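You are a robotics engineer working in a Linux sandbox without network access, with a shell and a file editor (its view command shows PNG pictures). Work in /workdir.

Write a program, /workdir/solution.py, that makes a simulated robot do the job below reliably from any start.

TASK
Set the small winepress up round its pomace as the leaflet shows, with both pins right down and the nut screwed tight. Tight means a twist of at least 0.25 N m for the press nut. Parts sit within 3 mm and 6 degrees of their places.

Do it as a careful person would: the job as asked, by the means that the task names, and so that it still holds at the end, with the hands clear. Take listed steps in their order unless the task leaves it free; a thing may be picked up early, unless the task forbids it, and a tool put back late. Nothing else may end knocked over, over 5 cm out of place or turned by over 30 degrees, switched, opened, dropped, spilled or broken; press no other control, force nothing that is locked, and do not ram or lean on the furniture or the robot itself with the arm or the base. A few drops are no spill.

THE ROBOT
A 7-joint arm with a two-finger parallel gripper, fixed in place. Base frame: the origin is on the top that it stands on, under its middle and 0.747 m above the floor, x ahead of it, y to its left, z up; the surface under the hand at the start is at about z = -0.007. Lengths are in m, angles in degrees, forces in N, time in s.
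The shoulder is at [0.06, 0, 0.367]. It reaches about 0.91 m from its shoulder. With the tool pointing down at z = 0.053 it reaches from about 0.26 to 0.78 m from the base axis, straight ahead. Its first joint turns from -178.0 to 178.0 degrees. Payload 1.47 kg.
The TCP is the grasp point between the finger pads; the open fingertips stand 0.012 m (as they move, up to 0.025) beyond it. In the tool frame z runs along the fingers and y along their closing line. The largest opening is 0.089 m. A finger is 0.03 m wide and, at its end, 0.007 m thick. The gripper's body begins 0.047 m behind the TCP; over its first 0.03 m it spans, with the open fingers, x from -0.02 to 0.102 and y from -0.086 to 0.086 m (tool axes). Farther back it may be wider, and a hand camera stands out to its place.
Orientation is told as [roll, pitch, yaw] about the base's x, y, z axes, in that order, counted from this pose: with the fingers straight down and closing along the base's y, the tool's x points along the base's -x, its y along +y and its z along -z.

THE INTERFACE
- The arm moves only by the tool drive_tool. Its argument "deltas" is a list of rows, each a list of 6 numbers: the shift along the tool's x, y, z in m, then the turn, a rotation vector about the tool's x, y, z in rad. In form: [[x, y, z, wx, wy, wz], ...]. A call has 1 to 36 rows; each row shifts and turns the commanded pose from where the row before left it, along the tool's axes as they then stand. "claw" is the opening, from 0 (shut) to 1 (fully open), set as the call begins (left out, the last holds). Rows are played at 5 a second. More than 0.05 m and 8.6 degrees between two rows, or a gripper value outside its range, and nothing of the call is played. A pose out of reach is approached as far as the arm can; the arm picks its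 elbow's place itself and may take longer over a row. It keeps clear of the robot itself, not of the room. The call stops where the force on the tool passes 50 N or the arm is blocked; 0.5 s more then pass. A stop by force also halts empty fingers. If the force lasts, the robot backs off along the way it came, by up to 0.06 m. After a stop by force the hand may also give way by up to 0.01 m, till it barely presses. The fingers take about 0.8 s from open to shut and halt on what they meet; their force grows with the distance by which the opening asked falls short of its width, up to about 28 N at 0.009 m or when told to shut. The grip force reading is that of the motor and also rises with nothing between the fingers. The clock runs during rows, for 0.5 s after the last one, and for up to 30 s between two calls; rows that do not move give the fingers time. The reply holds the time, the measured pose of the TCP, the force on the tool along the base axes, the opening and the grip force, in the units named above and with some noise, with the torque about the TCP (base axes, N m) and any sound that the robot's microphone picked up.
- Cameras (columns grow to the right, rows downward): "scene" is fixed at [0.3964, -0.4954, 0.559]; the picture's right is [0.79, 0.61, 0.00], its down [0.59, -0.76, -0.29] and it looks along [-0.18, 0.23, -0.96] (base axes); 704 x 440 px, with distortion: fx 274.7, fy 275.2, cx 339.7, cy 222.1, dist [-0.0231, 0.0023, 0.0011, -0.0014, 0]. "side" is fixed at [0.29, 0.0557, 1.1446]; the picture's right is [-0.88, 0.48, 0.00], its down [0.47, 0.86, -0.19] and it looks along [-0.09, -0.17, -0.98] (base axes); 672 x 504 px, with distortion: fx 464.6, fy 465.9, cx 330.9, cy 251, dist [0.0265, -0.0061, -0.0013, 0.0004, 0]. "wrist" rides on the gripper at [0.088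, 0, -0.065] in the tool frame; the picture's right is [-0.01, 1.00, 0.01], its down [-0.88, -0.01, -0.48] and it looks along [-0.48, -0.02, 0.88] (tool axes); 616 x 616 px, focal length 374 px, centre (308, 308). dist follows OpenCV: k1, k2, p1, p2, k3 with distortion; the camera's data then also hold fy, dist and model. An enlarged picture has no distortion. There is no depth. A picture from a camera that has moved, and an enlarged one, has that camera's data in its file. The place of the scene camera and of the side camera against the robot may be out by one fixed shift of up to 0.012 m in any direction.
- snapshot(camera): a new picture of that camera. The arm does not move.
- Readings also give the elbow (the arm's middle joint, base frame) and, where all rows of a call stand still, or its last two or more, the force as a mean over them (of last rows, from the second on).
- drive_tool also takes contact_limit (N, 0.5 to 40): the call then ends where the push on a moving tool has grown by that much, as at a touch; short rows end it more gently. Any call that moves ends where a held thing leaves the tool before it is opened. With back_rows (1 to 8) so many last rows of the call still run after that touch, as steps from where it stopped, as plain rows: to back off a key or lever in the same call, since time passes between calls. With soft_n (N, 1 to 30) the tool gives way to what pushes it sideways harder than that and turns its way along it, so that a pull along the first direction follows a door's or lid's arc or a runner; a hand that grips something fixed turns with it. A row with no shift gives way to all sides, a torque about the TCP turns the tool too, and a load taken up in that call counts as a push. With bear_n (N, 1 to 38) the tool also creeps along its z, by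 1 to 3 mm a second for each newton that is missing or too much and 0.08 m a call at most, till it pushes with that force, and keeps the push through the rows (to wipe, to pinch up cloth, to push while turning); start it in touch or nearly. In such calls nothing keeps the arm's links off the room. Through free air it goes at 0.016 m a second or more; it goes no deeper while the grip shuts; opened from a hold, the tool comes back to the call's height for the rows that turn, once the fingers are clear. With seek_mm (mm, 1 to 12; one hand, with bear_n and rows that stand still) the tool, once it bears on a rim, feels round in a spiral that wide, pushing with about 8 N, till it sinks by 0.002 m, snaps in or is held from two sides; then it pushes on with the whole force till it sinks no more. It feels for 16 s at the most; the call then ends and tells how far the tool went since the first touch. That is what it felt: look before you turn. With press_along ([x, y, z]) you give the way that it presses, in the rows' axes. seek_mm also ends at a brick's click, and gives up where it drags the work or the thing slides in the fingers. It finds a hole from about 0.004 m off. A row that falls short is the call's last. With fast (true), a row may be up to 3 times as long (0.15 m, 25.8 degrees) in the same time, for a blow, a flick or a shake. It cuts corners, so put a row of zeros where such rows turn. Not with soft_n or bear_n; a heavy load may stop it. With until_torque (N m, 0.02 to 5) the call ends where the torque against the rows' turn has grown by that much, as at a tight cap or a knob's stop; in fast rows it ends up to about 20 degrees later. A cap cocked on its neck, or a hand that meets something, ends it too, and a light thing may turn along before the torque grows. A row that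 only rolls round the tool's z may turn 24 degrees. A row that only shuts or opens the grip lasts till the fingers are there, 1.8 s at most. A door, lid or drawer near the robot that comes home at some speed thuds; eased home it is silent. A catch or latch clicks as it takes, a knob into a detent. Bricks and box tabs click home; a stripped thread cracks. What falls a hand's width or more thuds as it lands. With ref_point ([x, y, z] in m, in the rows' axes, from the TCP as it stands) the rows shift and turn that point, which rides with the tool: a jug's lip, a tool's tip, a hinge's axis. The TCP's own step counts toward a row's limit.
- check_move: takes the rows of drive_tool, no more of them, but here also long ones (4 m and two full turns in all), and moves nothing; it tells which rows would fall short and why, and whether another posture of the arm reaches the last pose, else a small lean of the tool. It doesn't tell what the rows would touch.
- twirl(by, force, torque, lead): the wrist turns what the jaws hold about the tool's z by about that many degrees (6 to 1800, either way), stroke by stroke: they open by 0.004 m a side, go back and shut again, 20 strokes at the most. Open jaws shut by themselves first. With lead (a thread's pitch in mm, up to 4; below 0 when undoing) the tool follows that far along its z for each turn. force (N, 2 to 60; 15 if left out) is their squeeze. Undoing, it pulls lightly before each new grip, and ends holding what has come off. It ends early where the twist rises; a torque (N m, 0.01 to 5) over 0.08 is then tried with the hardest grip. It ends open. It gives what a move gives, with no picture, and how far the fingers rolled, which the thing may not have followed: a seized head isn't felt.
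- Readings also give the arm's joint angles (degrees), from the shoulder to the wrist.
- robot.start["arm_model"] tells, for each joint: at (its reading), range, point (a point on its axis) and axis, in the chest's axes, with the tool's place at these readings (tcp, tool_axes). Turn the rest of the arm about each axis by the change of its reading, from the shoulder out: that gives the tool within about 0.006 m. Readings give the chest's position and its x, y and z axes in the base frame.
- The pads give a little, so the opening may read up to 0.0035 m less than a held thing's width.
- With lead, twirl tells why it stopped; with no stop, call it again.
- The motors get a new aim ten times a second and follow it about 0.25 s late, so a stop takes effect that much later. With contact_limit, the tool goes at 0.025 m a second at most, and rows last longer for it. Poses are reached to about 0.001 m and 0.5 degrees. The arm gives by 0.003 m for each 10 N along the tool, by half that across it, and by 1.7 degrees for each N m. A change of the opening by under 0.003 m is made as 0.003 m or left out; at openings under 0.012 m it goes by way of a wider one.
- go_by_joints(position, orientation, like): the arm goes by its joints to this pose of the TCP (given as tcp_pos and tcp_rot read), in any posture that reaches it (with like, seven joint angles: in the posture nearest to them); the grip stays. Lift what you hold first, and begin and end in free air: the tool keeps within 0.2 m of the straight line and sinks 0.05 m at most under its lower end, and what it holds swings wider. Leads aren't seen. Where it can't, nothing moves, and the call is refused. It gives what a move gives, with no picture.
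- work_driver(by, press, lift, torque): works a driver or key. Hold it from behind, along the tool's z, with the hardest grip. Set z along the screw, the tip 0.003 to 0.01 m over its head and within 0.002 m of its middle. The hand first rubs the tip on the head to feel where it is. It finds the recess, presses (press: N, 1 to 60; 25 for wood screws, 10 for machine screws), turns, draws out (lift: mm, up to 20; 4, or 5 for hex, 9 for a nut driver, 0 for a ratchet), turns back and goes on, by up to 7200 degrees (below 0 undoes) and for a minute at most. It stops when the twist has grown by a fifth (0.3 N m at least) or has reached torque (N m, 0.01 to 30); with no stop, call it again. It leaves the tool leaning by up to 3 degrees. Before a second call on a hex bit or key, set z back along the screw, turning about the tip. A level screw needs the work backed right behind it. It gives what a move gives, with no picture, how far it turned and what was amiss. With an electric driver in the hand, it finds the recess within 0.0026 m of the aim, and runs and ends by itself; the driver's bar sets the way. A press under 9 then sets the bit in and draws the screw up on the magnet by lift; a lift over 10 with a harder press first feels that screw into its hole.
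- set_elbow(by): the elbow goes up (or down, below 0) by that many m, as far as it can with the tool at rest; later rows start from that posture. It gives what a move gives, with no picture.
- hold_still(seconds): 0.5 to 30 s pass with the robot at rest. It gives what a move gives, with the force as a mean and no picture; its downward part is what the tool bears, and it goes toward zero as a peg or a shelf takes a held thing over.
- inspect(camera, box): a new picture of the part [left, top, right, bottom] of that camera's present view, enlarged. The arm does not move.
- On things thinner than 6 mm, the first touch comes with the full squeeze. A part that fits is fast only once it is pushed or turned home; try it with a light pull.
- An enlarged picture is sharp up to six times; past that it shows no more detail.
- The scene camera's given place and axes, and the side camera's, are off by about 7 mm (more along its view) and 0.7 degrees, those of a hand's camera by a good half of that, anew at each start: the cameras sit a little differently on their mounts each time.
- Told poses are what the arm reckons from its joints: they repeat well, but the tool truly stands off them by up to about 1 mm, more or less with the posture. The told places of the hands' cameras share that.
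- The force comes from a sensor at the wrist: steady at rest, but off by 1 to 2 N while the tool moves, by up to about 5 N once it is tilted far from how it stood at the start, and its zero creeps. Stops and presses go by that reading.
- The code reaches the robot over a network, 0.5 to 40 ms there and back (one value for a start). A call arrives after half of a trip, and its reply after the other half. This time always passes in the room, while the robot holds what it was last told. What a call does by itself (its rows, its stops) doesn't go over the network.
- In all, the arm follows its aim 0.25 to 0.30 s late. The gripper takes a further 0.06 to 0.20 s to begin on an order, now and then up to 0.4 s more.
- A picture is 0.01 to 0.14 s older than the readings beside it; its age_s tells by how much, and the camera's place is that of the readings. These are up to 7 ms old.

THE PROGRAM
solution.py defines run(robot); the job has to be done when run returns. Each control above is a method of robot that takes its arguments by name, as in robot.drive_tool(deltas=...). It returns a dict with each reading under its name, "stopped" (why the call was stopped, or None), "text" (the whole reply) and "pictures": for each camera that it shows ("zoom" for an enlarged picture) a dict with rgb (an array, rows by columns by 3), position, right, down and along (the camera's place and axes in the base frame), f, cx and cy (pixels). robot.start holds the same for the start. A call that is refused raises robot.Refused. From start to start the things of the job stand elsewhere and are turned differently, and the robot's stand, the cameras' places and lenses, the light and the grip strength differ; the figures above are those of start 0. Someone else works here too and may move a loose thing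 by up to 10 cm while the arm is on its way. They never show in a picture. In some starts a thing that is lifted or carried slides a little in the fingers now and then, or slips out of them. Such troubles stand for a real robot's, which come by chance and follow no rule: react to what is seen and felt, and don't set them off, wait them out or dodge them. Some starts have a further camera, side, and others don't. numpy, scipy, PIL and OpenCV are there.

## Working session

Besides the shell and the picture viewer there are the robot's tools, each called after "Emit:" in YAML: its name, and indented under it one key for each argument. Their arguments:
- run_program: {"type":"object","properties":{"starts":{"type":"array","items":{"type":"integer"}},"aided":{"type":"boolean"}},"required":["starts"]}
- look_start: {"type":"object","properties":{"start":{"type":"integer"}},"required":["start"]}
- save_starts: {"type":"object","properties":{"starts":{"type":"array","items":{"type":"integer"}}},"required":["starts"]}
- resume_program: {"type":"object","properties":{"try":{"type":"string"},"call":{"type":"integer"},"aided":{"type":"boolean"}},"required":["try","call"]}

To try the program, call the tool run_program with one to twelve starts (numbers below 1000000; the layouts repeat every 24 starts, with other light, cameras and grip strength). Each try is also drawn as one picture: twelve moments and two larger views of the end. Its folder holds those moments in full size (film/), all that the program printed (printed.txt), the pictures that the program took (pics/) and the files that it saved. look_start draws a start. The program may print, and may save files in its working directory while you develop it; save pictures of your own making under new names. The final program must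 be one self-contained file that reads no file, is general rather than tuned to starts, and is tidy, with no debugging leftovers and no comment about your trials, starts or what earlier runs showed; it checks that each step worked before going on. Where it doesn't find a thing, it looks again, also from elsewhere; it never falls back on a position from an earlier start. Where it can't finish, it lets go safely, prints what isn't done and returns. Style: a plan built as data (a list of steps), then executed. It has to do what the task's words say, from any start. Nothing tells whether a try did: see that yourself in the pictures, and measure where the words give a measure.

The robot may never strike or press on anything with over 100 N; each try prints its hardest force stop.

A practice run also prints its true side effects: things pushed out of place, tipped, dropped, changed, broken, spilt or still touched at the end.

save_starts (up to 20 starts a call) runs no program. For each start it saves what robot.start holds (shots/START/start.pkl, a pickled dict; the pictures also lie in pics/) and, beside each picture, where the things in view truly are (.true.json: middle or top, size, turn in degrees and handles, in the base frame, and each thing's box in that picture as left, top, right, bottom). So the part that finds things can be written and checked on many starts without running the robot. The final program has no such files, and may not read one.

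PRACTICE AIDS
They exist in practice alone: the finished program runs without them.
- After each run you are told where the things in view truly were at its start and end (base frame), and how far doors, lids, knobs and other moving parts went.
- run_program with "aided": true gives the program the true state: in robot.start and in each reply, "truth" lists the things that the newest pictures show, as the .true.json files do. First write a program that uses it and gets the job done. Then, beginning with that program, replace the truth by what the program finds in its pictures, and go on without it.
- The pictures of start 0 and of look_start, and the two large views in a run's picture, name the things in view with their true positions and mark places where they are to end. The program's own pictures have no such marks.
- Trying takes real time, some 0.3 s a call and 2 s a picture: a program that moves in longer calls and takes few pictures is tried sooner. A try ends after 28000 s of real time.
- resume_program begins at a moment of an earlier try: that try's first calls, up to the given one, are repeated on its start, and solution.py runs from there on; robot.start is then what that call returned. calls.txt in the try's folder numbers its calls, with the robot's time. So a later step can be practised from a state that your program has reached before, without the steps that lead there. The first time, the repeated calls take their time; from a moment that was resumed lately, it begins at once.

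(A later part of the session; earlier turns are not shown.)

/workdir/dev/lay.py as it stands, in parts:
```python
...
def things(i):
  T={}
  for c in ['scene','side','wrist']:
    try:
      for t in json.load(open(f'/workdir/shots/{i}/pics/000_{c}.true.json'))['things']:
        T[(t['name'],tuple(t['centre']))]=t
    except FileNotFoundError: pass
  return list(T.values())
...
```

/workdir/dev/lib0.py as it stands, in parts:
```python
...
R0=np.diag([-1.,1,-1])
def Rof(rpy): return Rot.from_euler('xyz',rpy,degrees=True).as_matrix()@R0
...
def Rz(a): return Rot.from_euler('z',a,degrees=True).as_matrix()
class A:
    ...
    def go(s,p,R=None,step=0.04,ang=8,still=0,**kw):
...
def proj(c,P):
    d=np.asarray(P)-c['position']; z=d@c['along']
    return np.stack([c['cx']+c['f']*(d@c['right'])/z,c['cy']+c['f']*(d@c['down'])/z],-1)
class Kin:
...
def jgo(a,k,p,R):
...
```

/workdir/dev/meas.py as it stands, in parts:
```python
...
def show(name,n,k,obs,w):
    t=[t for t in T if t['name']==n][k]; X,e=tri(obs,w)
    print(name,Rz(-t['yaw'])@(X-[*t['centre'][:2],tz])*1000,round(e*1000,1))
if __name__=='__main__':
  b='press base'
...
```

View /workdir/dev/a.png

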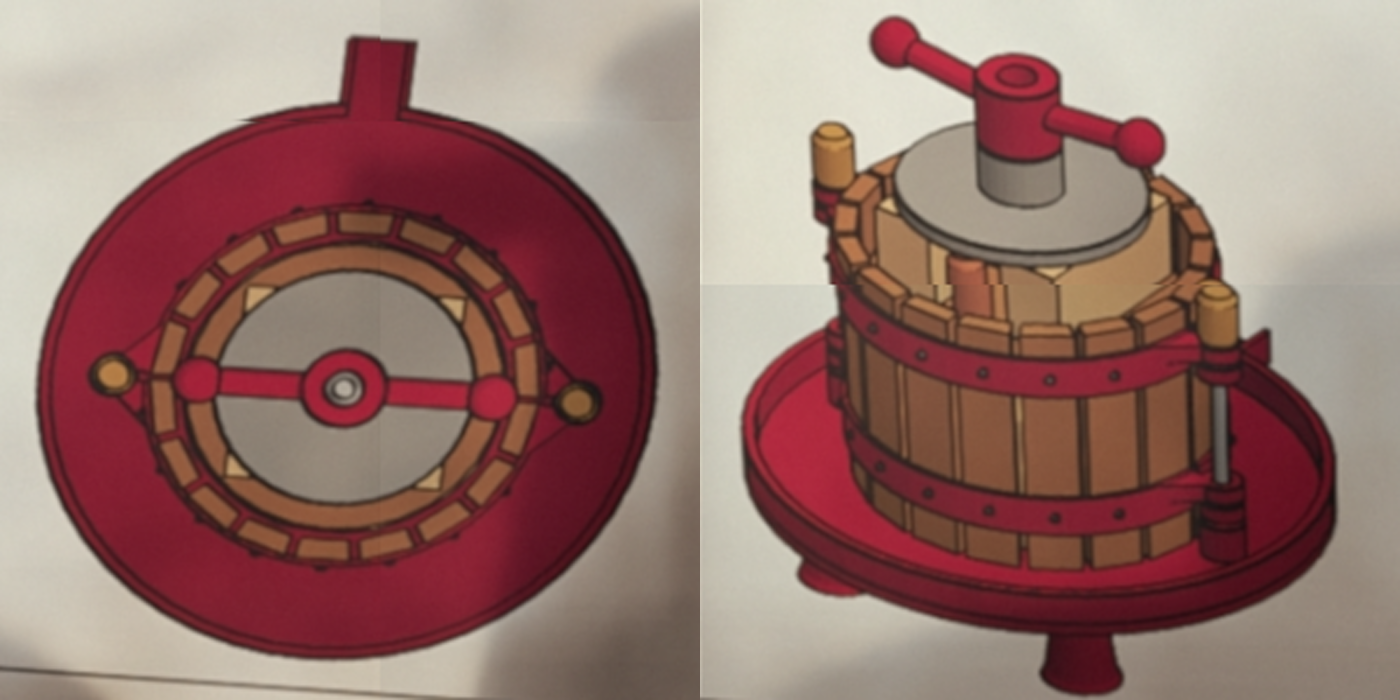

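Emit:
save_starts:
  starts: [24,25,26,30,46,48,54,70,78,94]

```text
shots/24: start.pkl, pics/000_scene.true.json, pics/000_wrist.true.json, pics/000_side.true.json
shots/25: start.pkl, pics/000_scene.true.json, pics/000_wrist.true.json, pics/000_side.true.json
shots/26: start.pkl, pics/000_scene.true.json, pics/000_wrist.true.json, pics/000_side.true.json
shots/30: start.pkl, pics/000_scene.true.json, pics/000_wrist.true.json, pics/000_side.true.json
shots/46: start.pkl, pics/000_scene.true.json, pics/000_wrist.true.json, pics/000_side.true.json
shots/48: start.pkl, pics/000_scene.true.json, pics/000_wrist.true.json, pics/000_side.true.json
shots/54: start.pkl, pics/000_scene.true.json, pics/000_wrist.true.json, pics/000_side.true.json
shots/70: start.pkl, pics/000_scene.true.json, pics/000_wrist.true.json, pics/000_side.true.json
shots/78: start.pkl, pics/000_scene.true.json, pics/000_wrist.true.json, pics/000_side.true.json
shots/94: start.pkl, pics/000_scene.true.json, pics/000_wrist.true.json, pics/000_side.true.json
```

```bash
cd /workdir; python3 - <<'E'
import sys; sys.path.insert(0,'dev')
from lay import *
import os
for i in (0,24,48,6,30,54,78,22,46,70,94):
    print(i,len(os.listdir(f'shots/{i}/pics')),' '.join(f"{t['name'].split()[-1][:4]}({t['centre'][0]:.2f},{t['centre'][1]:.2f},{t['yaw']:.0f}{'' if t['tilt']<4 else ' T%d'%t['tilt']})" for t in things(i)))
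E
cat > dev/t3.py <<'E'
def run(robot):
    a=A(robot); k=Kin(robot.start); c=robot.start['pictures']['scene']; D=[]
    P=np.array([0.36,-0.18,0.42])
    d=P+[0,0,0.1]-c['position']; az=np.degrees(np.arctan2(d[1],d[0])); el=np.degrees(np.arcsin(-d[2]/np.linalg.norm(d)))
    for sp,claw in [(0,1),(90,1),(180,1),(180,0.15),(270,0.15),(360,0.15)]:
        R=Rz(az)@Rot.from_euler('y',el,degrees=True).as_matrix()@Rz(sp)@R0
        if not jgo(a,k,P,R): continue
        a.go(P,R,still=4,claw=claw)
        u=proj(c,P-R[:,2]*0.1); h=0.15/np.linalg.norm(d)*c['f']*1.3
        z=robot.inspect(camera='scene',box=[int(u[0]-h),max(0,int(u[1]-h)),int(u[0]+h),int(u[1]+h)])['pictures']['zoom']
        w=robot.snapshot(camera='wrist')['pictures']['wrist']
        D.append((z,w,a.last['tcp_pos'],a.last['tcp_rot'],a.last['opening']))
    pickle.dump(D,open('g.pkl','wb'))
E
sed -i 's/P=np.array(\[0.36,-0.18,0.42\])/P=np.array([0.25,-0.25,0.30])/' dev/t3.py
cat dev/lib0.py dev/t3.py > solution.py
```

```text
0 9 base(0.29,-0.29,-113) half(0.40,-0.01,-97) half(0.30,-0.52,80) pin(0.21,-0.66,-140) pin(0.24,-0.70,-141) boar(0.28,-0.07,-95) bloc(0.51,0.07,16) boar(0.26,0.06,158) bloc(0.30,0.27,32) plat(-0.00,-0.36,171) nut(0.06,-0.48,-6) bloc(0.23,-0.68,-50) leaf(0.52,-0.36,-95)
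24 9 base(0.29,-0.29,-113) half(0.40,-0.01,-97) half(0.30,-0.52,80) pin(0.21,-0.66,-140) pin(0.24,-0.70,-141) boar(0.28,-0.07,-95) bloc(0.51,0.07,16) boar(0.26,0.06,158) bloc(0.30,0.27,32) plat(-0.00,-0.36,171) nut(0.06,-0.48,-6) leaf(0.52,-0.36,-95)
48 9 base(0.29,-0.29,-113) half(0.40,-0.01,-97) half(0.30,-0.52,80) pin(0.21,-0.66,-140) pin(0.24,-0.70,-141) boar(0.28,-0.07,-96) bloc(0.51,0.07,16) boar(0.26,0.06,158) bloc(0.30,0.27,32) plat(-0.00,-0.36,171) nut(0.06,-0.48,-6) leaf(0.52,-0.36,-95) bott(0.68,0.14,-51)
6 9 base(0.45,-0.10,-48) half(0.33,0.17,-23) half(0.71,-0.16,-52) pin(0.84,-0.29,-39) pin(0.87,-0.25,-39) boar(0.21,0.18,-57) bloc(0.44,0.24,-177) boar(0.58,-0.44,76) bloc(0.17,0.31,-176) plat(0.51,-0.28,46) nut(0.23,-0.00,111) bott(0.47,0.60,-21)
30 9 base(0.45,-0.10,-48) half(0.33,0.17,-23) half(0.71,-0.16,-52) pin(0.84,-0.29,-39) pin(0.87,-0.25,-39) boar(0.21,0.18,-57) bloc(0.44,0.24,-177) boar(0.58,-0.44,76) bloc(0.17,0.31,-176) plat(0.51,-0.28,46) nut(0.23,-0.00,111)
54 9 base(0.45,-0.10,-48) half(0.33,0.17,-23) half(0.71,-0.16,-52) pin(0.84,-0.29,-39) pin(0.87,-0.25,-39) boar(0.21,0.18,-57) bloc(0.44,0.24,-177) boar(0.58,-0.44,76) bloc(0.17,0.31,-176) plat(0.51,-0.28,46) nut(0.23,-0.00,111) leaf(0.73,0.18,-62)
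78 9 base(0.45,-0.10,-48) half(0.33,0.17,-23) half(0.71,-0.16,-52) pin(0.84,-0.29,-39) pin(0.87,-0.25,-39) boar(0.21,0.18,-57) bloc(0.44,0.24,-177) boar(0.58,-0.44,76) bloc(0.17,0.31,-176) plat(0.51,-0.28,46) nut(0.23,-0.00,111)
22 9 base(0.46,-0.01,-153) half(0.65,0.21,-138) half(0.36,-0.20,138) pin(0.20,-0.31,-77) pin(0.25,-0.33,-125) boar(0.49,0.28,-132) bloc(0.50,0.40,175) boar(0.15,-0.17,115) bloc(0.69,0.09,-62) plat(0.30,0.21,-53) nut(0.75,0.46,148)
46 9 base(0.46,-0.00,-153) half(0.65,0.21,-138) half(0.36,-0.20,138) pin(0.20,-0.31,-77) pin(0.25,-0.33,-125) boar(0.49,0.28,-132) bloc(0.50,0.40,175) boar(0.15,-0.17,115) bloc(0.69,0.09,-62) plat(0.30,0.21,-53) nut(0.75,0.46,148)
70 9 base(0.46,-0.00,-153) half(0.65,0.21,-138) half(0.36,-0.20,138) pin(0.20,-0.31,-77) pin(0.25,-0.33,-125) boar(0.49,0.28,-132) bloc(0.50,0.40,175) boar(0.15,-0.17,115) bloc(0.69,0.09,-62) plat(0.30,0.21,-53) nut(0.75,0.46,148)
94 9 base(0.46,-0.01,-153) half(0.65,0.21,-138) half(0.36,-0.20,138) pin(0.20,-0.31,-77) pin(0.25,-0.33,-125) boar(0.49,0.28,-132) bloc(0.50,0.40,175) boar(0.15,-0.17,115) bloc(0.69,0.09,-62) plat(0.30,0.21,-53) nut(0.75,0.46,148) bloc(0.22,-0.32,-17) jug(0.34,-0.53,32)
```

Emit:
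run_program:
  starts: [2]

```text
start 2: the program ran to its end; ended at 26 s after 24 calls; force stops 0; side effects: none; picture: runs/007_start2/film.png
truly, at the start (base frame, m): press base middle [0.342, -0.197, 0.104], turned -78.0 degrees; cage half middle [0.414, 0.146, 0.05], turned 158.0 degrees; cage half middle [0.444, -0.43, 0.05], turned 86.0 degrees; locking pin middle [0.308, -0.58, 0.059], turned -67.0 degrees; locking pin middle [0.354, -0.56, 0.059], turned -51.0 degrees; half-moon board middle [0.277, -0.002, 0.017], turned -161.0 degrees; press block middle [0.316, 0.286, 0.012], turned -61.0 degrees; half-moon board middle [0.101, -0.456, 0.017], turned 44.0 degrees; press block middle [0.438, 0.289, 0.012], turned -118.0 degrees; pressure plate middle [0.317, -0.427, 0.009], turned -109.0 degrees; press nut middle [0.472, 0.04, 0.01], turned 8.0 degrees; leaflet middle [0.621, -0.255, 0.127], turned -92.0 degrees
truly, at the end (base frame, m): press base middle [0.342, -0.197, 0.104], turned -78.0 degrees; cage half middle [0.414, 0.146, 0.05], turned 158.0 degrees; cage half middle [0.444, -0.43, 0.05], turned 86.0 degrees; locking pin middle [0.308, -0.58, 0.059], turned -67.0 degrees; locking pin middle [0.354, -0.56, 0.059], turned -51.0 degrees; half-moon board middle [0.277, -0.002, 0.017], turned -161.0 degrees; press block middle [0.316, 0.286, 0.012], turned -61.0 degrees; half-moon board middle [0.101, -0.456, 0.017], turned 44.0 degrees; press block middle [0.438, 0.289, 0.012], turned -118.0 degrees; pressure plate middle [0.317, -0.427, 0.009], turned -109.0 degrees; press nut middle [0.472, 0.04, 0.01], turned 8.0 degrees; leaflet middle [0.621, -0.255, 0.127], turned -92.0 degrees; pin block middle [0.332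, -0.57, 0.015], turned 23.0 degrees
jgo [ 0.25 -0.25  0.3 ] [-23. -22.  -0. 151. -46.  74. 129.] 0.0 [-23.4, -21.9, 0.4, 150.5, -46.0, 73.8, 128.5] [ 0.1  0.3 -0.1] 2.5 None
go [ 0.25 -0.25  0.3 ] err [0.3 0.1 0.2] [ 0.1 -0.2 -0.2] F [-0.1, 0.2, 0.0] o 0.0887 None [-23.5, -21.9, 0.4, 150.5, -46.0, 73.7, 128.5]
jgo [ 0.25 -0.25  0.3 ] [-23. -22.   0. 151. -46.  74.  39.] 0.0 [-21.5, -21.9, -1.3, 150.6, -46.7, 74.3, 38.9] [-0.2  0.2 -0.3] 6.7 None
go [ 0.25 -0.25  0.3 ] err [-0.2  0.2 -0.2] [-0.1  0.1 -0.1] F [0.1, 0.0, -0.1] o 0.0887 None [-21.5, -21.9, -1.3, 150.6, -46.7, 74.3, 39.0]
jgo [ 0.25 -0.25  0.3 ] [-23. -22.   0. 151. -46.  74. -51.] 0.0 [-22.4, -22.0, -0.5, 150.7, -46.6, 74.0, -51.2] [-0.1  0.1  0.1] 10.8 None
go [ 0.25 -0.25  0.3 ] err [-0.3  0.2 -0.1] [-0.1 -0.1  0.1] F [-0.1, 0.0, -0.1] o 0.0887 None [-22.4, -22.0, -0.5, 150.7, -46.5, 74.0, -51.1]
jgo [ 0.25 -0.25  0.3 ] [-23. -22.   0. 151. -46.  74. -51.] 0.0 [-22.4, -22.0, -0.5, 150.7, -46.5, 74.0, -51.1] [-0.2  0.2 -0.1] 13.1 None
go [ 0.25 -0.25  0.3 ] err [-0.3  0.2 -0.2] [-0.1 -0.1  0.1] F [-0.1, 0.2, -0.1] o 0.0137 None [-22.4, -22.0, -0.5, 150.7, -46.6, 74.0, -51.1]
jgo [ 0.25 -0.25  0.3 ] [-26. -22.   3. 151. -46.  73. 175.] 0.2248 [-98.0, -65.4, 70.5, 153.9, 16.0, 56.3, 166.0] [ 0.   0.  -0.1] 20.5 None
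go [ 0.25 -0.25  0.3 ] err [ 0.2  0.1 -0.1] [ 0.2 -0.2  0. ] F [0.0, 0.1, 0.1] o 0.0137 None [-97.9, -65.3, 70.5, 153.8, 16.0, 56.3, 165.9]
jgo [ 0.25 -0.25  0.3 ] [-23. -22.   0. 151. -46.  74. 129.] 0.0 [-23.3, -22.0, 0.3, 150.6, -46.1, 73.7, 128.5] [ 0.2  0.3 -0.1] 24.3 None
go [ 0.25 -0.25  0.3 ] err [ 0.   0.1 -0.2] [ 0.1 -0.1 -0.1] F [-0.1, 0.1, 0.1] o 0.0137 None [-23.5, -21.9, 0.4, 150.6, -46.1, 73.7, 128.5]
```

```bash
cd /workdir; python3 - <<'E'
import pickle,cv2,numpy as np,sys
sys.path.insert(0,'dev')
from lib0 import *
D=pickle.load(open('runs/007_start2/g.pkl','rb'))
print([ (d[0]['rgb'].shape) for d in D])
ims=[cv2.resize(D[i][1]['rgb'][:,:,::-1],(442,442)) for i in (2,3)]+[D[i][0]['rgb'][:,130:572,::-1] for i in (0,1)]
cv2.imwrite('dev/a.png',np.hstack(ims))
E
cat > dev/t3.py <<'E'
def run(robot):
    a=A(robot); k=Kin(robot.start); c=robot.start['pictures']['scene']; D=[]
    P=np.array([0.42,-0.2,0.38])
    d=P+[0,0,0.05]-c['position']; az=np.degrees(np.arctan2(d[1],d[0])); el=np.degrees(np.arcsin(-d[2]/np.linalg.norm(d)))
    for sp,claw in [(90,1),(180,1),(180,0.15),(90,0.15)]:
        R=Rz(az)@Rot.from_euler('y',el,degrees=True).as_matrix()@Rz(sp)@R0
        if not jgo(a,k,P,R): continue
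        a.go(P,R,still=4,claw=claw)
        u=proj(c,P-R[:,2]*0.09); h=0.125/np.linalg.norm(d)*c['f']*1.2
        z=robot.inspect(camera='scene',box=[int(u[0]-h),max(0,int(u[1]-h)),int(u[0]+h),int(u[1]+h)])['pictures']['zoom']
        D.append((z,None,a.last['tcp_pos'],a.last['tcp_rot'],a.last['opening']))
    pickle.dump(D,open('g.pkl','wb'))
E
cat dev/lib0.py dev/t3.py > solution.py
```

```text
[(442, 704, 3), (442, 704, 3), (442, 704, 3), (442, 704, 3), (442, 704, 3), (442, 704, 3)]
```

Emit:
run_program:
  starts: [2]
  aided: true

```text
start 2: the program ran to its end; ended at 15 s after 12 calls; force stops 0; side effects: none; picture: runs/008_start2/film.png
truly, at the start (base frame, m): press base middle [0.342, -0.197, 0.104], turned -78.0 degrees; cage half middle [0.414, 0.146, 0.05], turned 158.0 degrees; cage half middle [0.444, -0.43, 0.05], turned 86.0 degrees; locking pin middle [0.308, -0.58, 0.059], turned -67.0 degrees; locking pin middle [0.354, -0.56, 0.059], turned -51.0 degrees; half-moon board middle [0.277, -0.002, 0.017], turned -161.0 degrees; press block middle [0.316, 0.286, 0.012], turned -61.0 degrees; half-moon board middle [0.101, -0.456, 0.017], turned 44.0 degrees; press block middle [0.438, 0.289, 0.012], turned -118.0 degrees; pressure plate middle [0.317, -0.427, 0.009], turned -109.0 degrees; press nut middle [0.472, 0.04, 0.01], turned 8.0 degrees; leaflet middle [0.621, -0.255, 0.127], turned -92.0 degrees
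truly, at the end (base frame, m): press base middle [0.342, -0.197, 0.104], turned -78.0 degrees; cage half middle [0.414, 0.146, 0.05], turned 158.0 degrees; cage half middle [0.444, -0.43, 0.05], turned 86.0 degrees; locking pin middle [0.308, -0.58, 0.059], turned -67.0 degrees; locking pin middle [0.354, -0.56, 0.059], turned -51.0 degrees; half-moon board middle [0.277, -0.002, 0.017], turned -161.0 degrees; press block middle [0.316, 0.286, 0.012], turned -61.0 degrees; half-moon board middle [0.101, -0.456, 0.017], turned 44.0 degrees; press block middle [0.438, 0.289, 0.012], turned -118.0 degrees; pressure plate middle [0.317, -0.427, 0.009], turned -109.0 degrees; press nut middle [0.472, 0.04, 0.01], turned 8.0 degrees; leaflet middle [0.621, -0.255, 0.127], turned -92.0 degrees
jgo [ 0.42 -0.2   0.38] [-14.   1.  -0. 109. -25.  91.  41.] 0.0 [-18.6, 1.2, 4.5, 108.6, -25.2, 91.0, 41.1] [0.4 0.1 0.3] 2.6 None
go [ 0.42 -0.2   0.38] err [0.1 0.3 0.4] [0.1 0.1 0.2] F [-0.1, 0.1, 0.0] o 0.0887 None [-18.7, 1.1, 4.5, 108.7, -25.1, 91.0, 41.3]
jgo [ 0.42 -0.2   0.38] [-14.   1.   0. 109. -25.  91. -49.] 0.0 [-18.6, 1.0, 4.4, 108.9, -25.2, 90.7, -48.5] [ 0.1  0.1 -0.1] 6.7 None
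go [ 0.42 -0.2   0.38] err [ 0.2  0.1 -0.1] [-0.1 -0.2 -0.1] F [0.0, 0.0, -0.1] o 0.0887 None [-18.6, 1.0, 4.4, 108.9, -25.1, 90.7, -48.4]
jgo [ 0.42 -0.2   0.38] [-14.   1.   0. 109. -25.  91. -49.] 0.0 [-18.6, 1.0, 4.4, 108.9, -25.1, 90.7, -48.4] [ 0.2  0.1 -0.1] 9.0 None
go [ 0.42 -0.2   0.38] err [ 0.2  0.1 -0.1] [-0.1 -0.2 -0.1] F [0.1, 0.0, 0.0] o 0.0137 None [-18.6, 1.0, 4.4, 108.9, -25.2, 90.7, -48.4]
jgo [ 0.42 -0.2   0.38] [-14.   1.  -0. 109. -25.  91.  41.] 0.0 [-17.4, 1.3, 3.1, 108.4, -25.0, 91.1, 41.3] [ 0.2 -0.6  0. ] 13.9 None
go [ 0.42 -0.2   0.38] err [ 0.2 -0.5  0. ] [ 0.3  0.1 -0.1] F [0.1, 0.0, -0.1] o 0.0137 None [-17.4, 1.3, 3.1, 108.4, -25.0, 91.1, 41.2]
```

```bash
cd /workdir; python3 - <<'E'
import pickle,cv2,numpy as np,sys,glob
sys.path.insert(0,'dev')
from lib0 import *
D=pickle.load(open(sorted(glob.glob('runs/*/g.pkl'))[-1],'rb'))
ims=[]
for (z,_,p,r,o),ax in zip(D,(0,1,1,0)):
    R=Rof(r); u,v=np.meshgrid(np.arange(-130,130,.5),np.arange(-210,40,.5))
    X=np.array(p)+u[...,None]*R[:,ax]/1000+v[...,None]*R[:,2]/1000
    m=(proj(z,X)-.5).astype(np.float32); im=cv2.remap(z['rgb'][:,:,::-1],m[...,0],m[...,1],cv2.INTER_LINEAR)
    im=(255*(im/255.)**0.6).astype(np.uint8)
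    for t in range(-120,130,20): cv2.line(im,((t+130)*2,0),((t+130)*2,8 if t else 499),(0,255,255)); cv2.putText(im,str(t),((t+130)*2-10,20),0,.3,(0,255,0))
    for t in range(-200,40,20): cv2.line(im,(0,(t+210)*2),(8 if t else 519,(t+210)*2),(0,255,255)); cv2.putText(im,str(t),(10,(t+210)*2+3),0,.3,(0,255,0))
    ims.append(im); print(R.T@(z['position']-p))
D=pickle.load(open('runs/007_start2/g.pkl','rb'))
ims+=[cv2.resize(D[i][1]['rgb'][:,:,::-1],(520,500)) for i in (2,3)]
cv2.imwrite('dev/a.png',np.vstack([np.hstack(ims[:3]),np.hstack(ims[3:])]))
E
```

```text
[-0.00175379  0.57689269 -0.04158038]
[-0.57704466  0.00202886 -0.04303219]
[-0.57704466  0.00202886 -0.04303219]
[-0.00120012  0.57667644 -0.04315008]
```

View /workdir/dev/a.png

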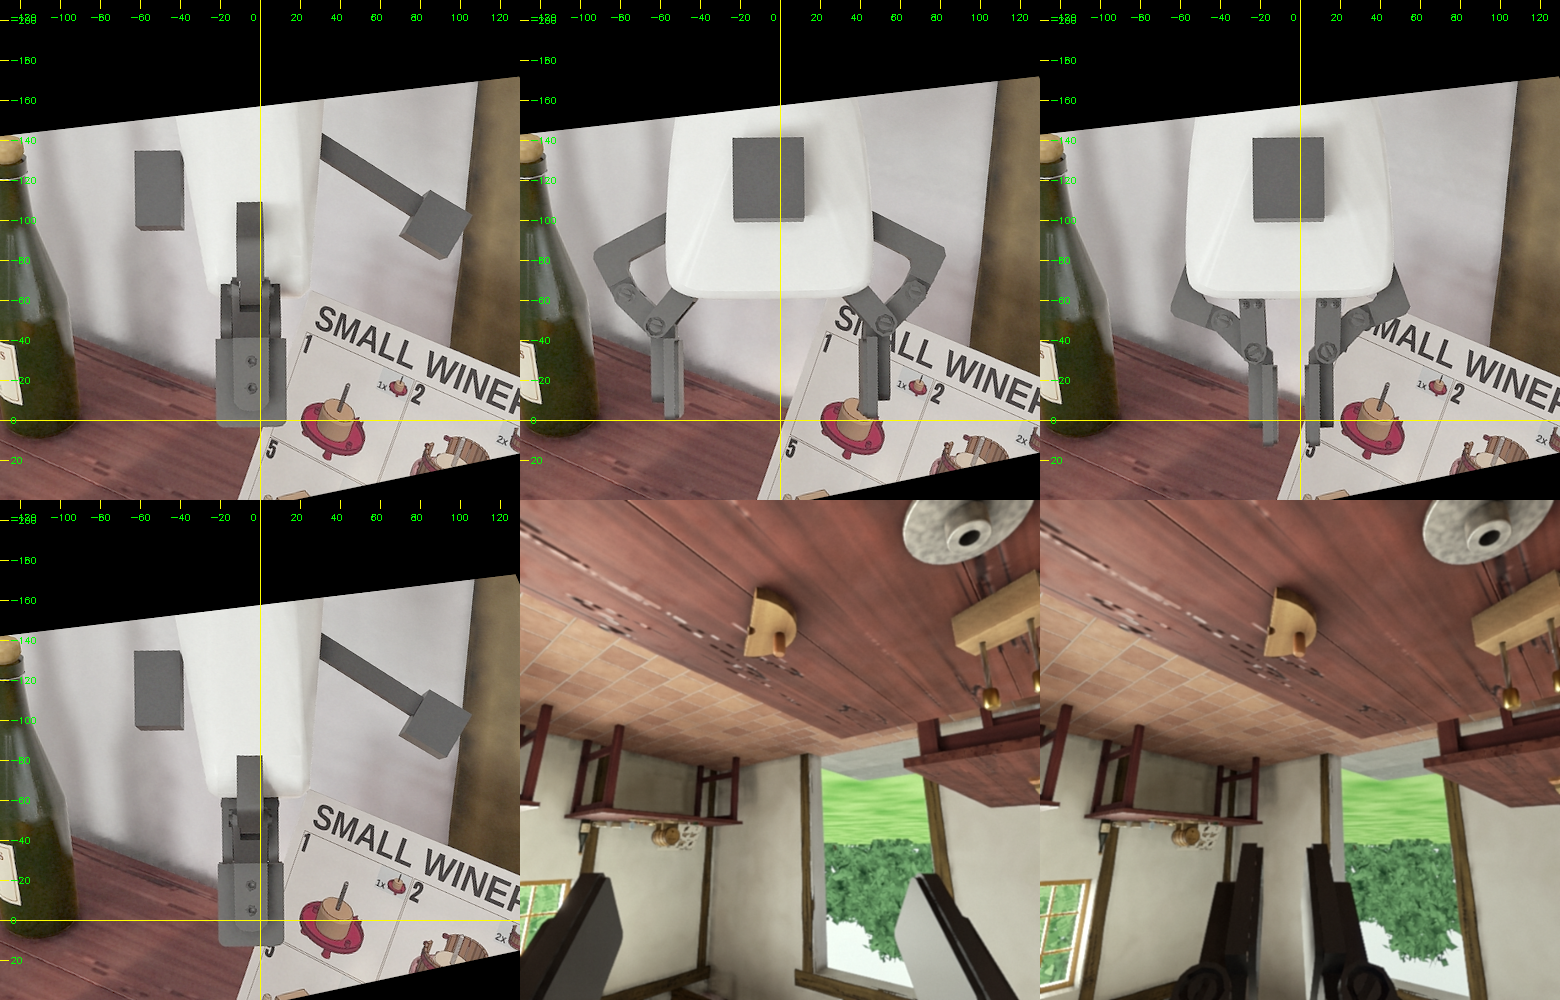

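```bash
cd /workdir
cat > src/a_geom.py <<'E'
"""Sets the small winepress up round its pomace: cage halves, pins, boards, blocks, plate and nut.

Every part has a model made of convex solids. The hand camera finds a part by laying the model's
edges over its pictures; the same models keep the hand clear of things. Poses are 4 x 4 matrices
in the robot's base frame, lengths are in metres (shapes in millimetres), angles in degrees.
"""
import itertools
from dataclasses import dataclass, field

import cv2
import numpy as np
from scipy.optimize import least_squares
from scipy.spatial import ConvexHull, cKDTree
from scipy.spatial.transform import Rotation

MM = 0.001


class Trouble(Exception):
    """A step did not go as it should."""


# ---------------------------------------------------------------- poses

def shift(x=0.0, y=0.0, z=0.0):
    pose = np.eye(4)
    pose[:3, 3] = x, y, z
    return pose


def turn(axis, degrees):
    i, j = {"x": (1, 2), "y": (2, 0), "z": (0, 1)}[axis]
    pose = np.eye(4)
    pose[i, i] = pose[j, j] = np.cos(np.radians(degrees))
    pose[j, i] = np.sin(np.radians(degrees))
    pose[i, j] = -pose[j, i]
    return pose


def from_twist(twist):
    """The pose that has this shift and rotation vector."""
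    pose = shift(*twist[:3])
    pose[:3, :3] = Rotation.from_rotvec(twist[3:]).as_matrix()
    return pose


def to_twist(pose):
    return np.r_[pose[:3, 3], Rotation.from_matrix(pose[:3, :3]).as_rotvec()]


def inverse(pose):
    back = np.eye(4)
    back[:3, :3] = pose[:3, :3].T
    back[:3, 3] = -pose[:3, 3] @ pose[:3, :3]
    return back


def apply(pose, points):
    return np.asarray(points) @ pose[:3, :3].T + pose[:3, 3]


def norm(vectors):
    return np.linalg.norm(vectors, axis=-1)


def unit(vectors):
    return vectors / np.maximum(norm(vectors), 1e-12)[..., None]


def wrap(degrees):
    return (degrees + 180.0) % 360.0 - 180.0


def bearing(vector):
    return np.degrees(np.arctan2(vector[1], vector[0]))


def yaw_of(pose):
    return bearing(pose[:, 0])


def tilt_of(pose):
    return np.degrees(np.arccos(np.clip(pose[2, 2], -1, 1)))


def apart(a, b):
    """The distance and the angle between two poses."""
    twist = to_twist(inverse(a) @ b)
    return norm(twist[:3]), np.degrees(norm(twist[3:]))


def thinned(points, cell):
    """Indices of about one point in each cell."""
    return np.unique(np.round(points / cell).astype(int), axis=0, return_index=True)[1]


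# ---------------------------------------------------------------- shapes

def box(xs, ys, zs):
    return np.array(list(itertools.product(xs, ys, zs)), float)


def arc(radius, z, x=0.0, y=0.0, start=0.0, end=360.0, sides=24):
    angles = np.radians(np.linspace(start, end, sides + 1))
    return np.c_[x + radius * np.cos(angles), y + radius * np.sin(angles), np.full(sides + 1, z)]


def lathe(profile, x=0.0, y=0.0, sides=20):
    return np.vstack([arc(radius, z, x, y, sides=sides)[:-1] for radius, z in profile])


def ball(radius, x, z):
    angles = np.radians(np.arange(-78.75, 90, 22.5))
    return lathe(zip(radius * np.cos(angles), z + radius * np.sin(angles)), x, sides=14)


class Shape:
    """Convex solids (paint, corners) and lines drawn on level faces, sampled along edges and faces."""

    def __init__(self, solids, lines=(), step=2.5):
        self.hulls, edges, skin = [], [], []
        for index, (paint, corners) in enumerate(solids):
            hull = ConvexHull(corners * MM)
            self.hulls.append(np.unique(hull.equations.round(6), axis=0))
            edges += [(index, *edge) for edge in self._edges(hull)]
            skin += [(paint, *spot) for spot in self._skin(hull, 1.5 * step * MM)]
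        up = np.array([0.0, 0.0, 1.0])
        edges += [(-1, a * MM, b * MM, up, up) for line in lines for a, b in zip(line, line[1:])]
        samples = []
        for owner, a, b, left, right in edges:
            count = max(1, round(norm(b - a) / (step * MM)))
            samples += [np.r_[a + (b - a) * (k + 0.5) / count, unit(b - a), left, right, norm(b - a) / count, owner]
                        for k in range(count)]
        samples = np.array(samples)
        samples = samples[self.distance(samples[:, :3]) > -0.2 * MM]
        self.points, self.tangents, self.left, self.right = np.split(samples[:, :12], 4, axis=1)
        self.lengths = samples[:, 12]
        self.sharp = (samples[:, 13] < 0) | ((self.left * self.right).sum(1) < 0.75)
        paints, spots, normals = map(np.array, zip(*skin))
        keep = thinned(spots, 1.5 * step * MM)
        keep = keep[self.distance(spots[keep]) > -0.2 * MM]
        self.paints, self.spots, self.normals = paints[keep], spots[keep], normals[keep]
        rims = self.points[self.sharp]
        self.cloud = np.vstack([self.spots, rims[thinned(rims, step * MM)]])
        self.middle = (self.cloud.min(0) + self.cloud.max(0)) / 2
        self.radius = norm(self.cloud - self.middle).max()

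    @staticmethod
    def _edges(hull):
        for face, others in enumerate(hull.neighbors):
            for corner, other in enumerate(others):
                left, right = hull.equations[[face, other], :3]
                if other > face and left @ right < 0.9999:
                    yield (*hull.points[np.delete(hull.simplices[face], corner)], left, right)

    @staticmethod
    def _skin(hull, step):
        for corners, plane in zip(hull.points[hull.simplices], hull.equations):
            count = int(np.ceil(norm(np.cross(*(corners[1:] - corners[0]))) / step ** 2))
            weights = (0.3 + np.outer(np.arange(count), [0.7549, 0.5698])) % 1
            weights = np.where(weights.sum(1, keepdims=True) > 1, 1 - weights, weights)
            for spot in corners[0] + weights @ (corners[1:] - corners[0]):
                yield spot, plane[:3]

    def distance(self, points):
        return hull_distance(self.hulls, points)

    def outline(self, eye):
        """Which edge samples face this eye, and which of them lie on a solid's silhouette."""
        sight = eye - self.points
        left, right = (sight * self.left).sum(1) > 0, (sight * self.right).sum(1) > 0
        return (left != right) | (left & right & self.sharp), left != right


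def hull_distance(hulls, points):
    """How far the points lie outside the nearest convex hull, at least."""
    return np.min([(planes[:, :3] @ points.T + planes[:, 3:]).max(0) for planes in hulls], axis=0)


def hidden(hulls, points, eye, margin=-0.3 * MM):
    """Which points lie behind one of the convex hulls, grown by the margin."""
    behind = np.zeros(len(points), bool)
    for planes in hulls:
        here = planes[:, :3] @ points.T + planes[:, 3:] - margin
        there = (planes[:, :3] @ eye + planes[:, 3] - margin)[:, None]
        crossing = np.abs(here) / (np.abs(here) + np.abs(there) + 1e-12)
        enter = np.where(here > 0, np.where(there > 0, 2.0, crossing), 0.0).max(0)
        leave = np.where((here <= 0) & (there > 0), crossing, 1.0).min(0)
        behind |= enter < leave
    return behind

E
cat > src/c_view.py <<'E'

# ---------------------------------------------------------------- pictures

class View:
    """A picture of the hand camera, with the hand as it stood."""

    def __init__(self, picture, mount, tool=None, opening=None):
        self.rgb = np.ascontiguousarray(picture["rgb"], np.uint8)
        self.told = shift(*picture["position"])
        self.told[:3, :3] = Rotation.from_matrix(np.c_[picture["right"], picture["down"], picture["along"]]).as_matrix()
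        self.pose = self.told @ mount
        self.focal = picture["f"]
        self.centre = np.array([picture["cx"], picture["cy"]]) - 0.5
        self.size = np.array(self.rgb.shape[1::-1])
        self.tool = tool
        self.screens = [] if tool is None else [(hand_hulls(opening)[:FINGER_HULLS + 1], tool)]
        self.lab = cv2.cvtColor(cv2.GaussianBlur(self.rgb.astype(np.float32) / 255, (0, 0), 0.7), cv2.COLOR_RGB2Lab)

    @property
    def eye(self):
        return self.pose[:3, 3]

    def project(self, points):
        local = (points - self.eye) @ self.pose[:3, :3]
        return self.centre + self.focal * local[..., :2] / np.maximum(local[..., 2:], 1e-3)

    def on_level(self, pixels, z):
        """Where the rays through these pixels meet the level z."""
        rays = np.c_[(pixels - self.centre) / self.focal, np.ones(len(pixels))] @ self.pose[:3, :3].T
        return self.eye + rays * (z - self.eye[2]) / rays[:, 2:]

    def covers(self, pixels, border=4):
        return ((pixels > border) & (pixels < self.size - 1 - border)).all(-1)

    def colours(self, pixels):
        grid = np.asarray(pixels, np.float32).reshape(len(pixels), -1, 2)
        found = cv2.remap(self.lab, grid, None, cv2.INTER_LINEAR, borderMode=cv2.BORDER_REPLICATE)
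        return found.reshape(*pixels.shape[:-1], 3)

    def plan(self, image, corner, cell, size):
        """The image laid out on the level through the corner: columns run along x, rows along y."""
        lens = np.array([[self.focal, 0, self.centre[0]], [0, self.focal, self.centre[1]], [0, 0, 1]])
        warp = lens @ self.pose[:3, :3].T @ np.c_[[cell, 0, 0], [0, cell, 0], corner - self.eye]
        return cv2.warpPerspective(image, warp, tuple(size), flags=cv2.INTER_LINEAR | cv2.WARP_INVERSE_MAP)

    def shows(self, shape, pose, local, others):
        """Which of these points of a shape are in the picture and hidden by nothing."""
        points = apply(pose, local)
        seen = self.covers(self.project(points))
        seen[seen] = ~hidden(shape.hulls, local[seen], apply(inverse(pose), self.eye))
        sight = apply(pose, shape.middle) - self.eye
        screens = list(self.screens)
        for other, place in others:
            towards = apply(place, other.middle) - self.eye
            share = np.clip(towards @ sight / (sight @ sight), 0, 1)
            if norm(towards - share * sight) < other.radius + share * shape.radius:
                screens.append((other.hulls, place))
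        for hulls, place in screens:
            back = inverse(place)
            seen[seen] = ~hidden(hulls, apply(back, points[seen]), apply(back, self.eye), 0.5 * MM)
        return seen

    def edges(self, shape, pose, others=()):
        """Indices of the shape's edge samples that can be seen."""
        facing = np.flatnonzero(shape.outline(apply(inverse(pose), self.eye))[0])
        return facing[self.shows(shape, pose, shape.points[facing], others)]

    def probe(self, shape, pose, index, reach):
        """Edge samples as pixels, with their normals, their weights and the contrast across each."""
        points = apply(pose, shape.points[index])
        pixels = self.project(points)
        run = self.project(points + shape.tangents[index] @ pose[:3, :3].T * shape.lengths[index, None]) - pixels
        along = unit(run)
        across = along[:, ::-1] * [1, -1]
        line = pixels[:, None] + np.arange(-reach - 1, reach + 1.25, 0.5)[:, None] * across[:, None]
        before, on, after = (self.colours(line + k * along[:, None]) for k in (-1.5, 0, 1.5))
        profile = (before + on + after) / 3
        contrast = norm(profile[:, 2:] - profile[:, :-2]) - norm(after - before)[:, 1:-1] / 3
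        return pixels, across, np.minimum(norm(run) / 4, 1.5), np.maximum(contrast, 0)

    def match(self, shape, pose, index, reach):
        """For edge samples: the pixel of the likeliest edge near each, its normal and its weight."""
        pixels, across, weights, contrast = self.probe(shape, pose, index, reach)
        offsets = np.arange(-reach, reach + 0.25, 0.5)
        low, mid, high = contrast[:, :-2], contrast[:, 1:-1], contrast[:, 2:]
        merit = np.where((mid >= low) & (mid > high) & (mid > 0.8), mid / (mid + 5), 0)
        pick = np.arange(len(index)), (merit * np.exp(-0.7 * (offsets / reach) ** 2)).argmax(1)
        fine = 0.25 * (high - low)[pick] / np.maximum((2 * mid - low - high)[pick], 1e-6)
        found = offsets[pick[1]] + np.clip(fine, -0.25, 0.25)
        return pixels + found[:, None] * across, across, weights * merit[pick]


def fit(shape, pose, views, freedom, others=(), reaches=(8, 5, 3, 2, 1.5), frame=None):
    """Moves a pose till the shape's edges lie on those of the pictures.

    freedom gives the likely error of the pose (3 x mm, 3 x degrees) in the frame's axes;
    without a frame these are the robot's axes, put at the shape's middle.
    """
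    frame = shift(*apply(pose, shape.middle)) if frame is None else frame
    scale = np.r_[np.array(freedom[:3]) * MM, np.radians(freedom[3:])]
    local, state = inverse(frame) @ pose, np.zeros(6)
    for count, reach in enumerate(reaches):
        if count % 2 == 0:
            seen = [(view, view.edges(shape, pose, others)) for view in views]
        slopes, misses, weights = [], [], []
        for view, index in seen:
            if len(index) < 8:
                continue
            found, across, weight = view.match(shape, pose, index, reach)
            here = view.project(apply(pose, shape.points[index]))
            nudged = [frame @ from_twist((state + 0.01 * axis) * scale) @ local for axis in np.eye(6)]
            slopes.append(np.array([((view.project(apply(p, shape.points[index])) - here) * across).sum(1) / 0.01
                                    for p in nudged]).T)
            misses.append(((found - here) * across).sum(1))
            weights.append(weight)
        if not slopes:
            break
        slope, miss, weight = np.vstack(slopes), np.concatenate(misses), np.concatenate(weights)
        step = np.zeros(6)
        for width in (1.0, 0.6, 0.4, 0.3, 0.3):
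            trust = 0.5 * weight / (1 + ((miss - slope @ step) / (width * reach)) ** 2)
            step = np.linalg.solve((slope.T * trust) @ slope + np.eye(6), (slope.T * trust) @ miss - state)
        state += step
        pose = frame @ from_twist(state * scale) @ local
    return pose


def support(shape, pose, views, others=()):
    """The share of the shape's visible edges that the pictures show."""
    met = total = 0.0
    for view in views:
        index = view.edges(shape, pose, others)
        if len(index) < 8:
            continue
        slack = np.clip(round(1.2 * MM * view.focal / norm(apply(pose, shape.middle) - view.eye)) / 2, 1, 3)
        _, _, weights, contrast = view.probe(shape, pose, index, slack)
        low, mid, high = contrast[:, :-2], contrast[:, 1:-1], contrast[:, 2:]
        peak = np.where((mid >= low) & (mid > high), mid, 0).max(1)
        weights = weights * np.where(shape.outline(apply(inverse(pose), view.eye))[1][index], 1.0, 0.5)
        met += weights @ np.clip((peak - 0.7) / 2.3, 0, 1)
        total += weights.sum()
    return met / (total + 2)

E
cat > dev/dims.py <<'E'
import sys; sys.path.insert(0,'/workdir/dev')
from meas import D,T,tz
exec(open('/workdir/src/a_geom.py').read()+open('/workdir/src/c_view.py').read())
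np.set_printoptions(suppress=True,precision=2,linewidth=150)
def views(tag):
    out=[]
    for d in D:
        if d['tag']==tag and d['zoom']:
            v=View(d['cam'],np.eye(4)); v.pose=np.eye(4); v.pose[:3,:3]=d['R']; v.pose[:3,3]=d['P']; out.append(v)
    return out
def cage(ri=60,ro=70,h=110,gi=9.6,go=11.3,lx=85,lr=8.5,hr=4,a0=25,a1=91,b0=34,b1=99,t=7):
    S=[('wood',apply(turn('z',10+20*k),np.vstack([box([ri],[-gi,gi],[0,h]),box([ro],[-go,go],[0,h])]))) for k in range(9)]
    L=[(lx,a0),(lx,a1),(-lx,b0),(-lx,b1)]
    return S+[('red',lathe([(lr,z-t),(lr,z)],x)) for x,z in L],[arc(hr,z,x,sides=12) for x,z in L]
def base(R=113,Ri=108.5,zr=58,zf=45,zb=40,pr=56,pz=112,pt=53,ptz=117,sr=7,sz=211,tr=4,tz=218,sx=85,kr=8.5,kh=4,kz=60,w=11,wi=8,ye=138):
    S=[('red',lathe([(R,zb),(R,zf)],sides=48)),('wood',lathe([(pr,zf),(pr,pz),(pt,ptz)],sides=24)),('steel',lathe([(sr,ptz),(sr,sz),(tr,tz)]))]
    S+=[('red',lathe([(kr,zf),(kr,kz)],x)) for x in (sx,-sx)]
    return S,[arc(r,zr,start=97,end=443,sides=48) for r in (R,Ri)]+[arc(kh,kz,x,sides=12) for x in (sx,-sx)]+[box([x],[114,ye],[zr]) for x in (w,-w,wi,-wi)]
def board(R=58,y0=1,h=15,nr=9,ky=37,kr=7,kz=42,tr=5,tz=45):
    a=np.degrees(np.arcsin(y0/R))
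    return [('wood',np.vstack([arc(R,z,start=a,end=180-a,sides=18) for z in (0,h)])),('knob',lathe([(kr,h),(kr,kz),(tr,tz)],0,ky))],[arc(nr,h,start=10,end=170,sides=8)]
def block(a=12,b=39,h=34): return [('wood',box([-a,a],[-b,b],[0,h]))],[]
def plate(R=48,h=6,r=16,H=28,hr=8): return [('steel',lathe([(R,0),(R,h)],sides=48)),('steel',lathe([(r,h),(r,H)],sides=24))],[arc(hr,H)]
def nut(r=15,H=30,hr=7,br=5,bz=20,bx=54.5,R=9):
    return [('red',lathe([(r,0),(r,H)],sides=24)),('red',apply(turn('y',90),lathe([(br,-bx),(br,bx)],-bz,sides=14)))]+[('red',ball(R,x,bz)) for x in (bx,-bx)],[arc(hr,H)]
def pin(r=3,z0=95,r0=6,z1=97,R=8,z2=116,r3=5.5,z3=119): return [('steel',lathe([(r,36),(r,z0)],sides=14)),('brass',lathe([(r0,z0),(R,z1),(R,z2),(r3,z3)]))],[]
def draw(v,shape,pose,others=(),col=(0,255,0),im=None):
    im=v.rgb[:,:,::-1].copy() if im is None else im
    for u in v.project(apply(pose,shape.points[v.edges(shape,pose,others)])): cv2.circle(im,(int(u[0]*16),int(u[1]*16)),12,col,-1,cv2.LINE_AA,4)
    return im
import inspect
def tune(fn,pose,V,fr=(5,5,.01,.01,.01,3),fixed=(),**init):
    P={k:float(p.default) for k,p in inspect.signature(fn).parameters.items()}; P.update(init); K=[k for k in P if k not in fixed]
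    s=Shape(*fn(**P)); pose=fit(s,pose,V,fr,reaches=(14,10,6,4,3))
    for reach in (7,5,3,2.5,2):
        s=Shape(*fn(**P)); pose=fit(s,pose,V,fr,reaches=(reach,reach))
        poses=[fit(s,pose,[v],(.1,.1,.03,.01,.01,.01),reaches=(reach,reach)) for v in V]
        I=[v.edges(s,p) for v,p in zip(V,poses)]; Mt=[v.match(s,p,i,reach) for v,p,i in zip(V,poses,I)]
        res=lambda pts:np.concatenate([((m[0]-v.project(apply(p,pts[i])))*m[1]).sum(1) for v,p,i,m in zip(V,poses,I,Mt)])
        r=res(s.points); w=np.concatenate([m[2] for m in Mt]); J=[]
        for k in K:
            t=Shape(*fn(**{**P,k:P[k]+.01})); j=cKDTree(t.points).query(s.points)[1]; d=t.points[j]-s.points
            d-=(d*s.tangents).sum(1)[:,None]*s.tangents; d[norm(d)>5e-5]=0
            J.append((r-res(s.points+d))/.01)
        J=np.array(J).T; x=np.zeros(len(K))
        for wd in (1,.6,.4,.3):
            W=w/(1+((r-J@x)/(wd*reach))**2); x=np.linalg.solve((J.T*W)@J+2*np.eye(len(K)),(J.T*W)@r)
        for k,d in zip(K,x): P[k]+=d
    s=Shape(*fn(**P))
    print(fn.__name__,{k:round(float(v),1) for k,v in P.items()},pose[:3,3]*1000,round(yaw_of(pose),1),round(support(s,pose,V),2))
    return [draw(v,s,p) for v,p in zip(V,poses)]
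def tp(n,k,dy=0,flip=0,z=0):
    t=[t for t in T if t['name']==n][k]; return shift(*t['centre'][:2],tz+z)@turn('z',t['yaw']+flip)@shift(0,-dy*MM)
if __name__=='__main__':
    a=tune(cage,tp('cage half',0,32,180),views('cage half'))
    b=tune(base,tp('press base',0,12.5),views('base'))
    c=tune(board,tp('half-moon board',1,29.5,180),views('half-moon board'))
    d=tune(block,tp('press block',0),views('press block'))
    e=tune(plate,tp('pressure plate',0),views('pressure plate'))
    f=tune(nut,tp('press nut',0),views('press nut')[:3])
    g=tune(pin,tp('locking pin',0,z=.005),views('locking pin'),(3,3,.01,2,2,.01))
    r=lambda m:cv2.resize(m,(308,308),interpolation=cv2.INTER_AREA)
    cv2.imwrite('dev/a.png',np.vstack([np.hstack([a[1],b[0]]),np.hstack([b[5],np.vstack([np.hstack([r(c[1]),r(e[1])]),np.hstack([r(f[2]),r(g[1])])])])]))
E
time python3 dev/dims.py
```

```text
cage {'ri': 61.9, 'ro': 70.2, 'h': 110.1, 'gi': 9.4, 'go': 10.5, 'lx': 84.9, 'lr': 8.7, 'hr': 3.7, 'a0': 24.8, 'a1': 90.0, 'b0': 34.4, 'b1': 99.5, 't': 6.4} [403.08 116.7   -5.05] -22.0 0.78
base {'R': 113.0, 'Ri': 107.8, 'zr': 58.8, 'zf': 39.8, 'zb': 39.9, 'pr': 54.8, 'pz': 119.3, 'pt': 54.8, 'ptz': 119.7, 'sr': 6.9, 'sz': 212.5, 'tr': 4.1, 'tz': 218.1, 'sx': 85.1, 'kr': 8.8, 'kh': 3.5, 'kz': 61.0, 'w': 11.8, 'wi': 9.2, 'ye': 138.0} [ 329.45 -199.93   -5.1 ] -78.5 0.77
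board {'R': 57.8, 'y0': 1.0, 'h': 15.5, 'nr': 9.0, 'ky': 38.0, 'kr': 7.5, 'kz': 42.1, 'tr': 5.6, 'tz': 44.9} [  79.77 -434.12   -4.94] -136.3 0.87
block {'a': 11.5, 'b': 38.7, 'h': 33.8} [316.54 285.85  -5.07] -60.5 0.92
plate {'R': 48.1, 'h': 6.0, 'r': 15.4, 'H': 27.7, 'hr': 7.9} [ 316.83 -427.15   -4.94] -111.3 0.87
nut {'r': 15.9, 'H': 28.1, 'hr': 7.3, 'br': 5.7, 'bz': 20.8, 'bx': 53.9, 'R': 9.6} [472.24  39.28  -5.08] 8.3 0.85
pin {'r': 3.0, 'z0': 95.7, 'r0': 5.5, 'z1': 98.1, 'R': 7.9, 'z2': 116.2, 'r3': 6.2, 'z3': 119.0} [ 309.08 -579.86   -0.04] -67.0 0.84
real	0m30.886s
user	0m44.121s
sys	0m0.239s
```

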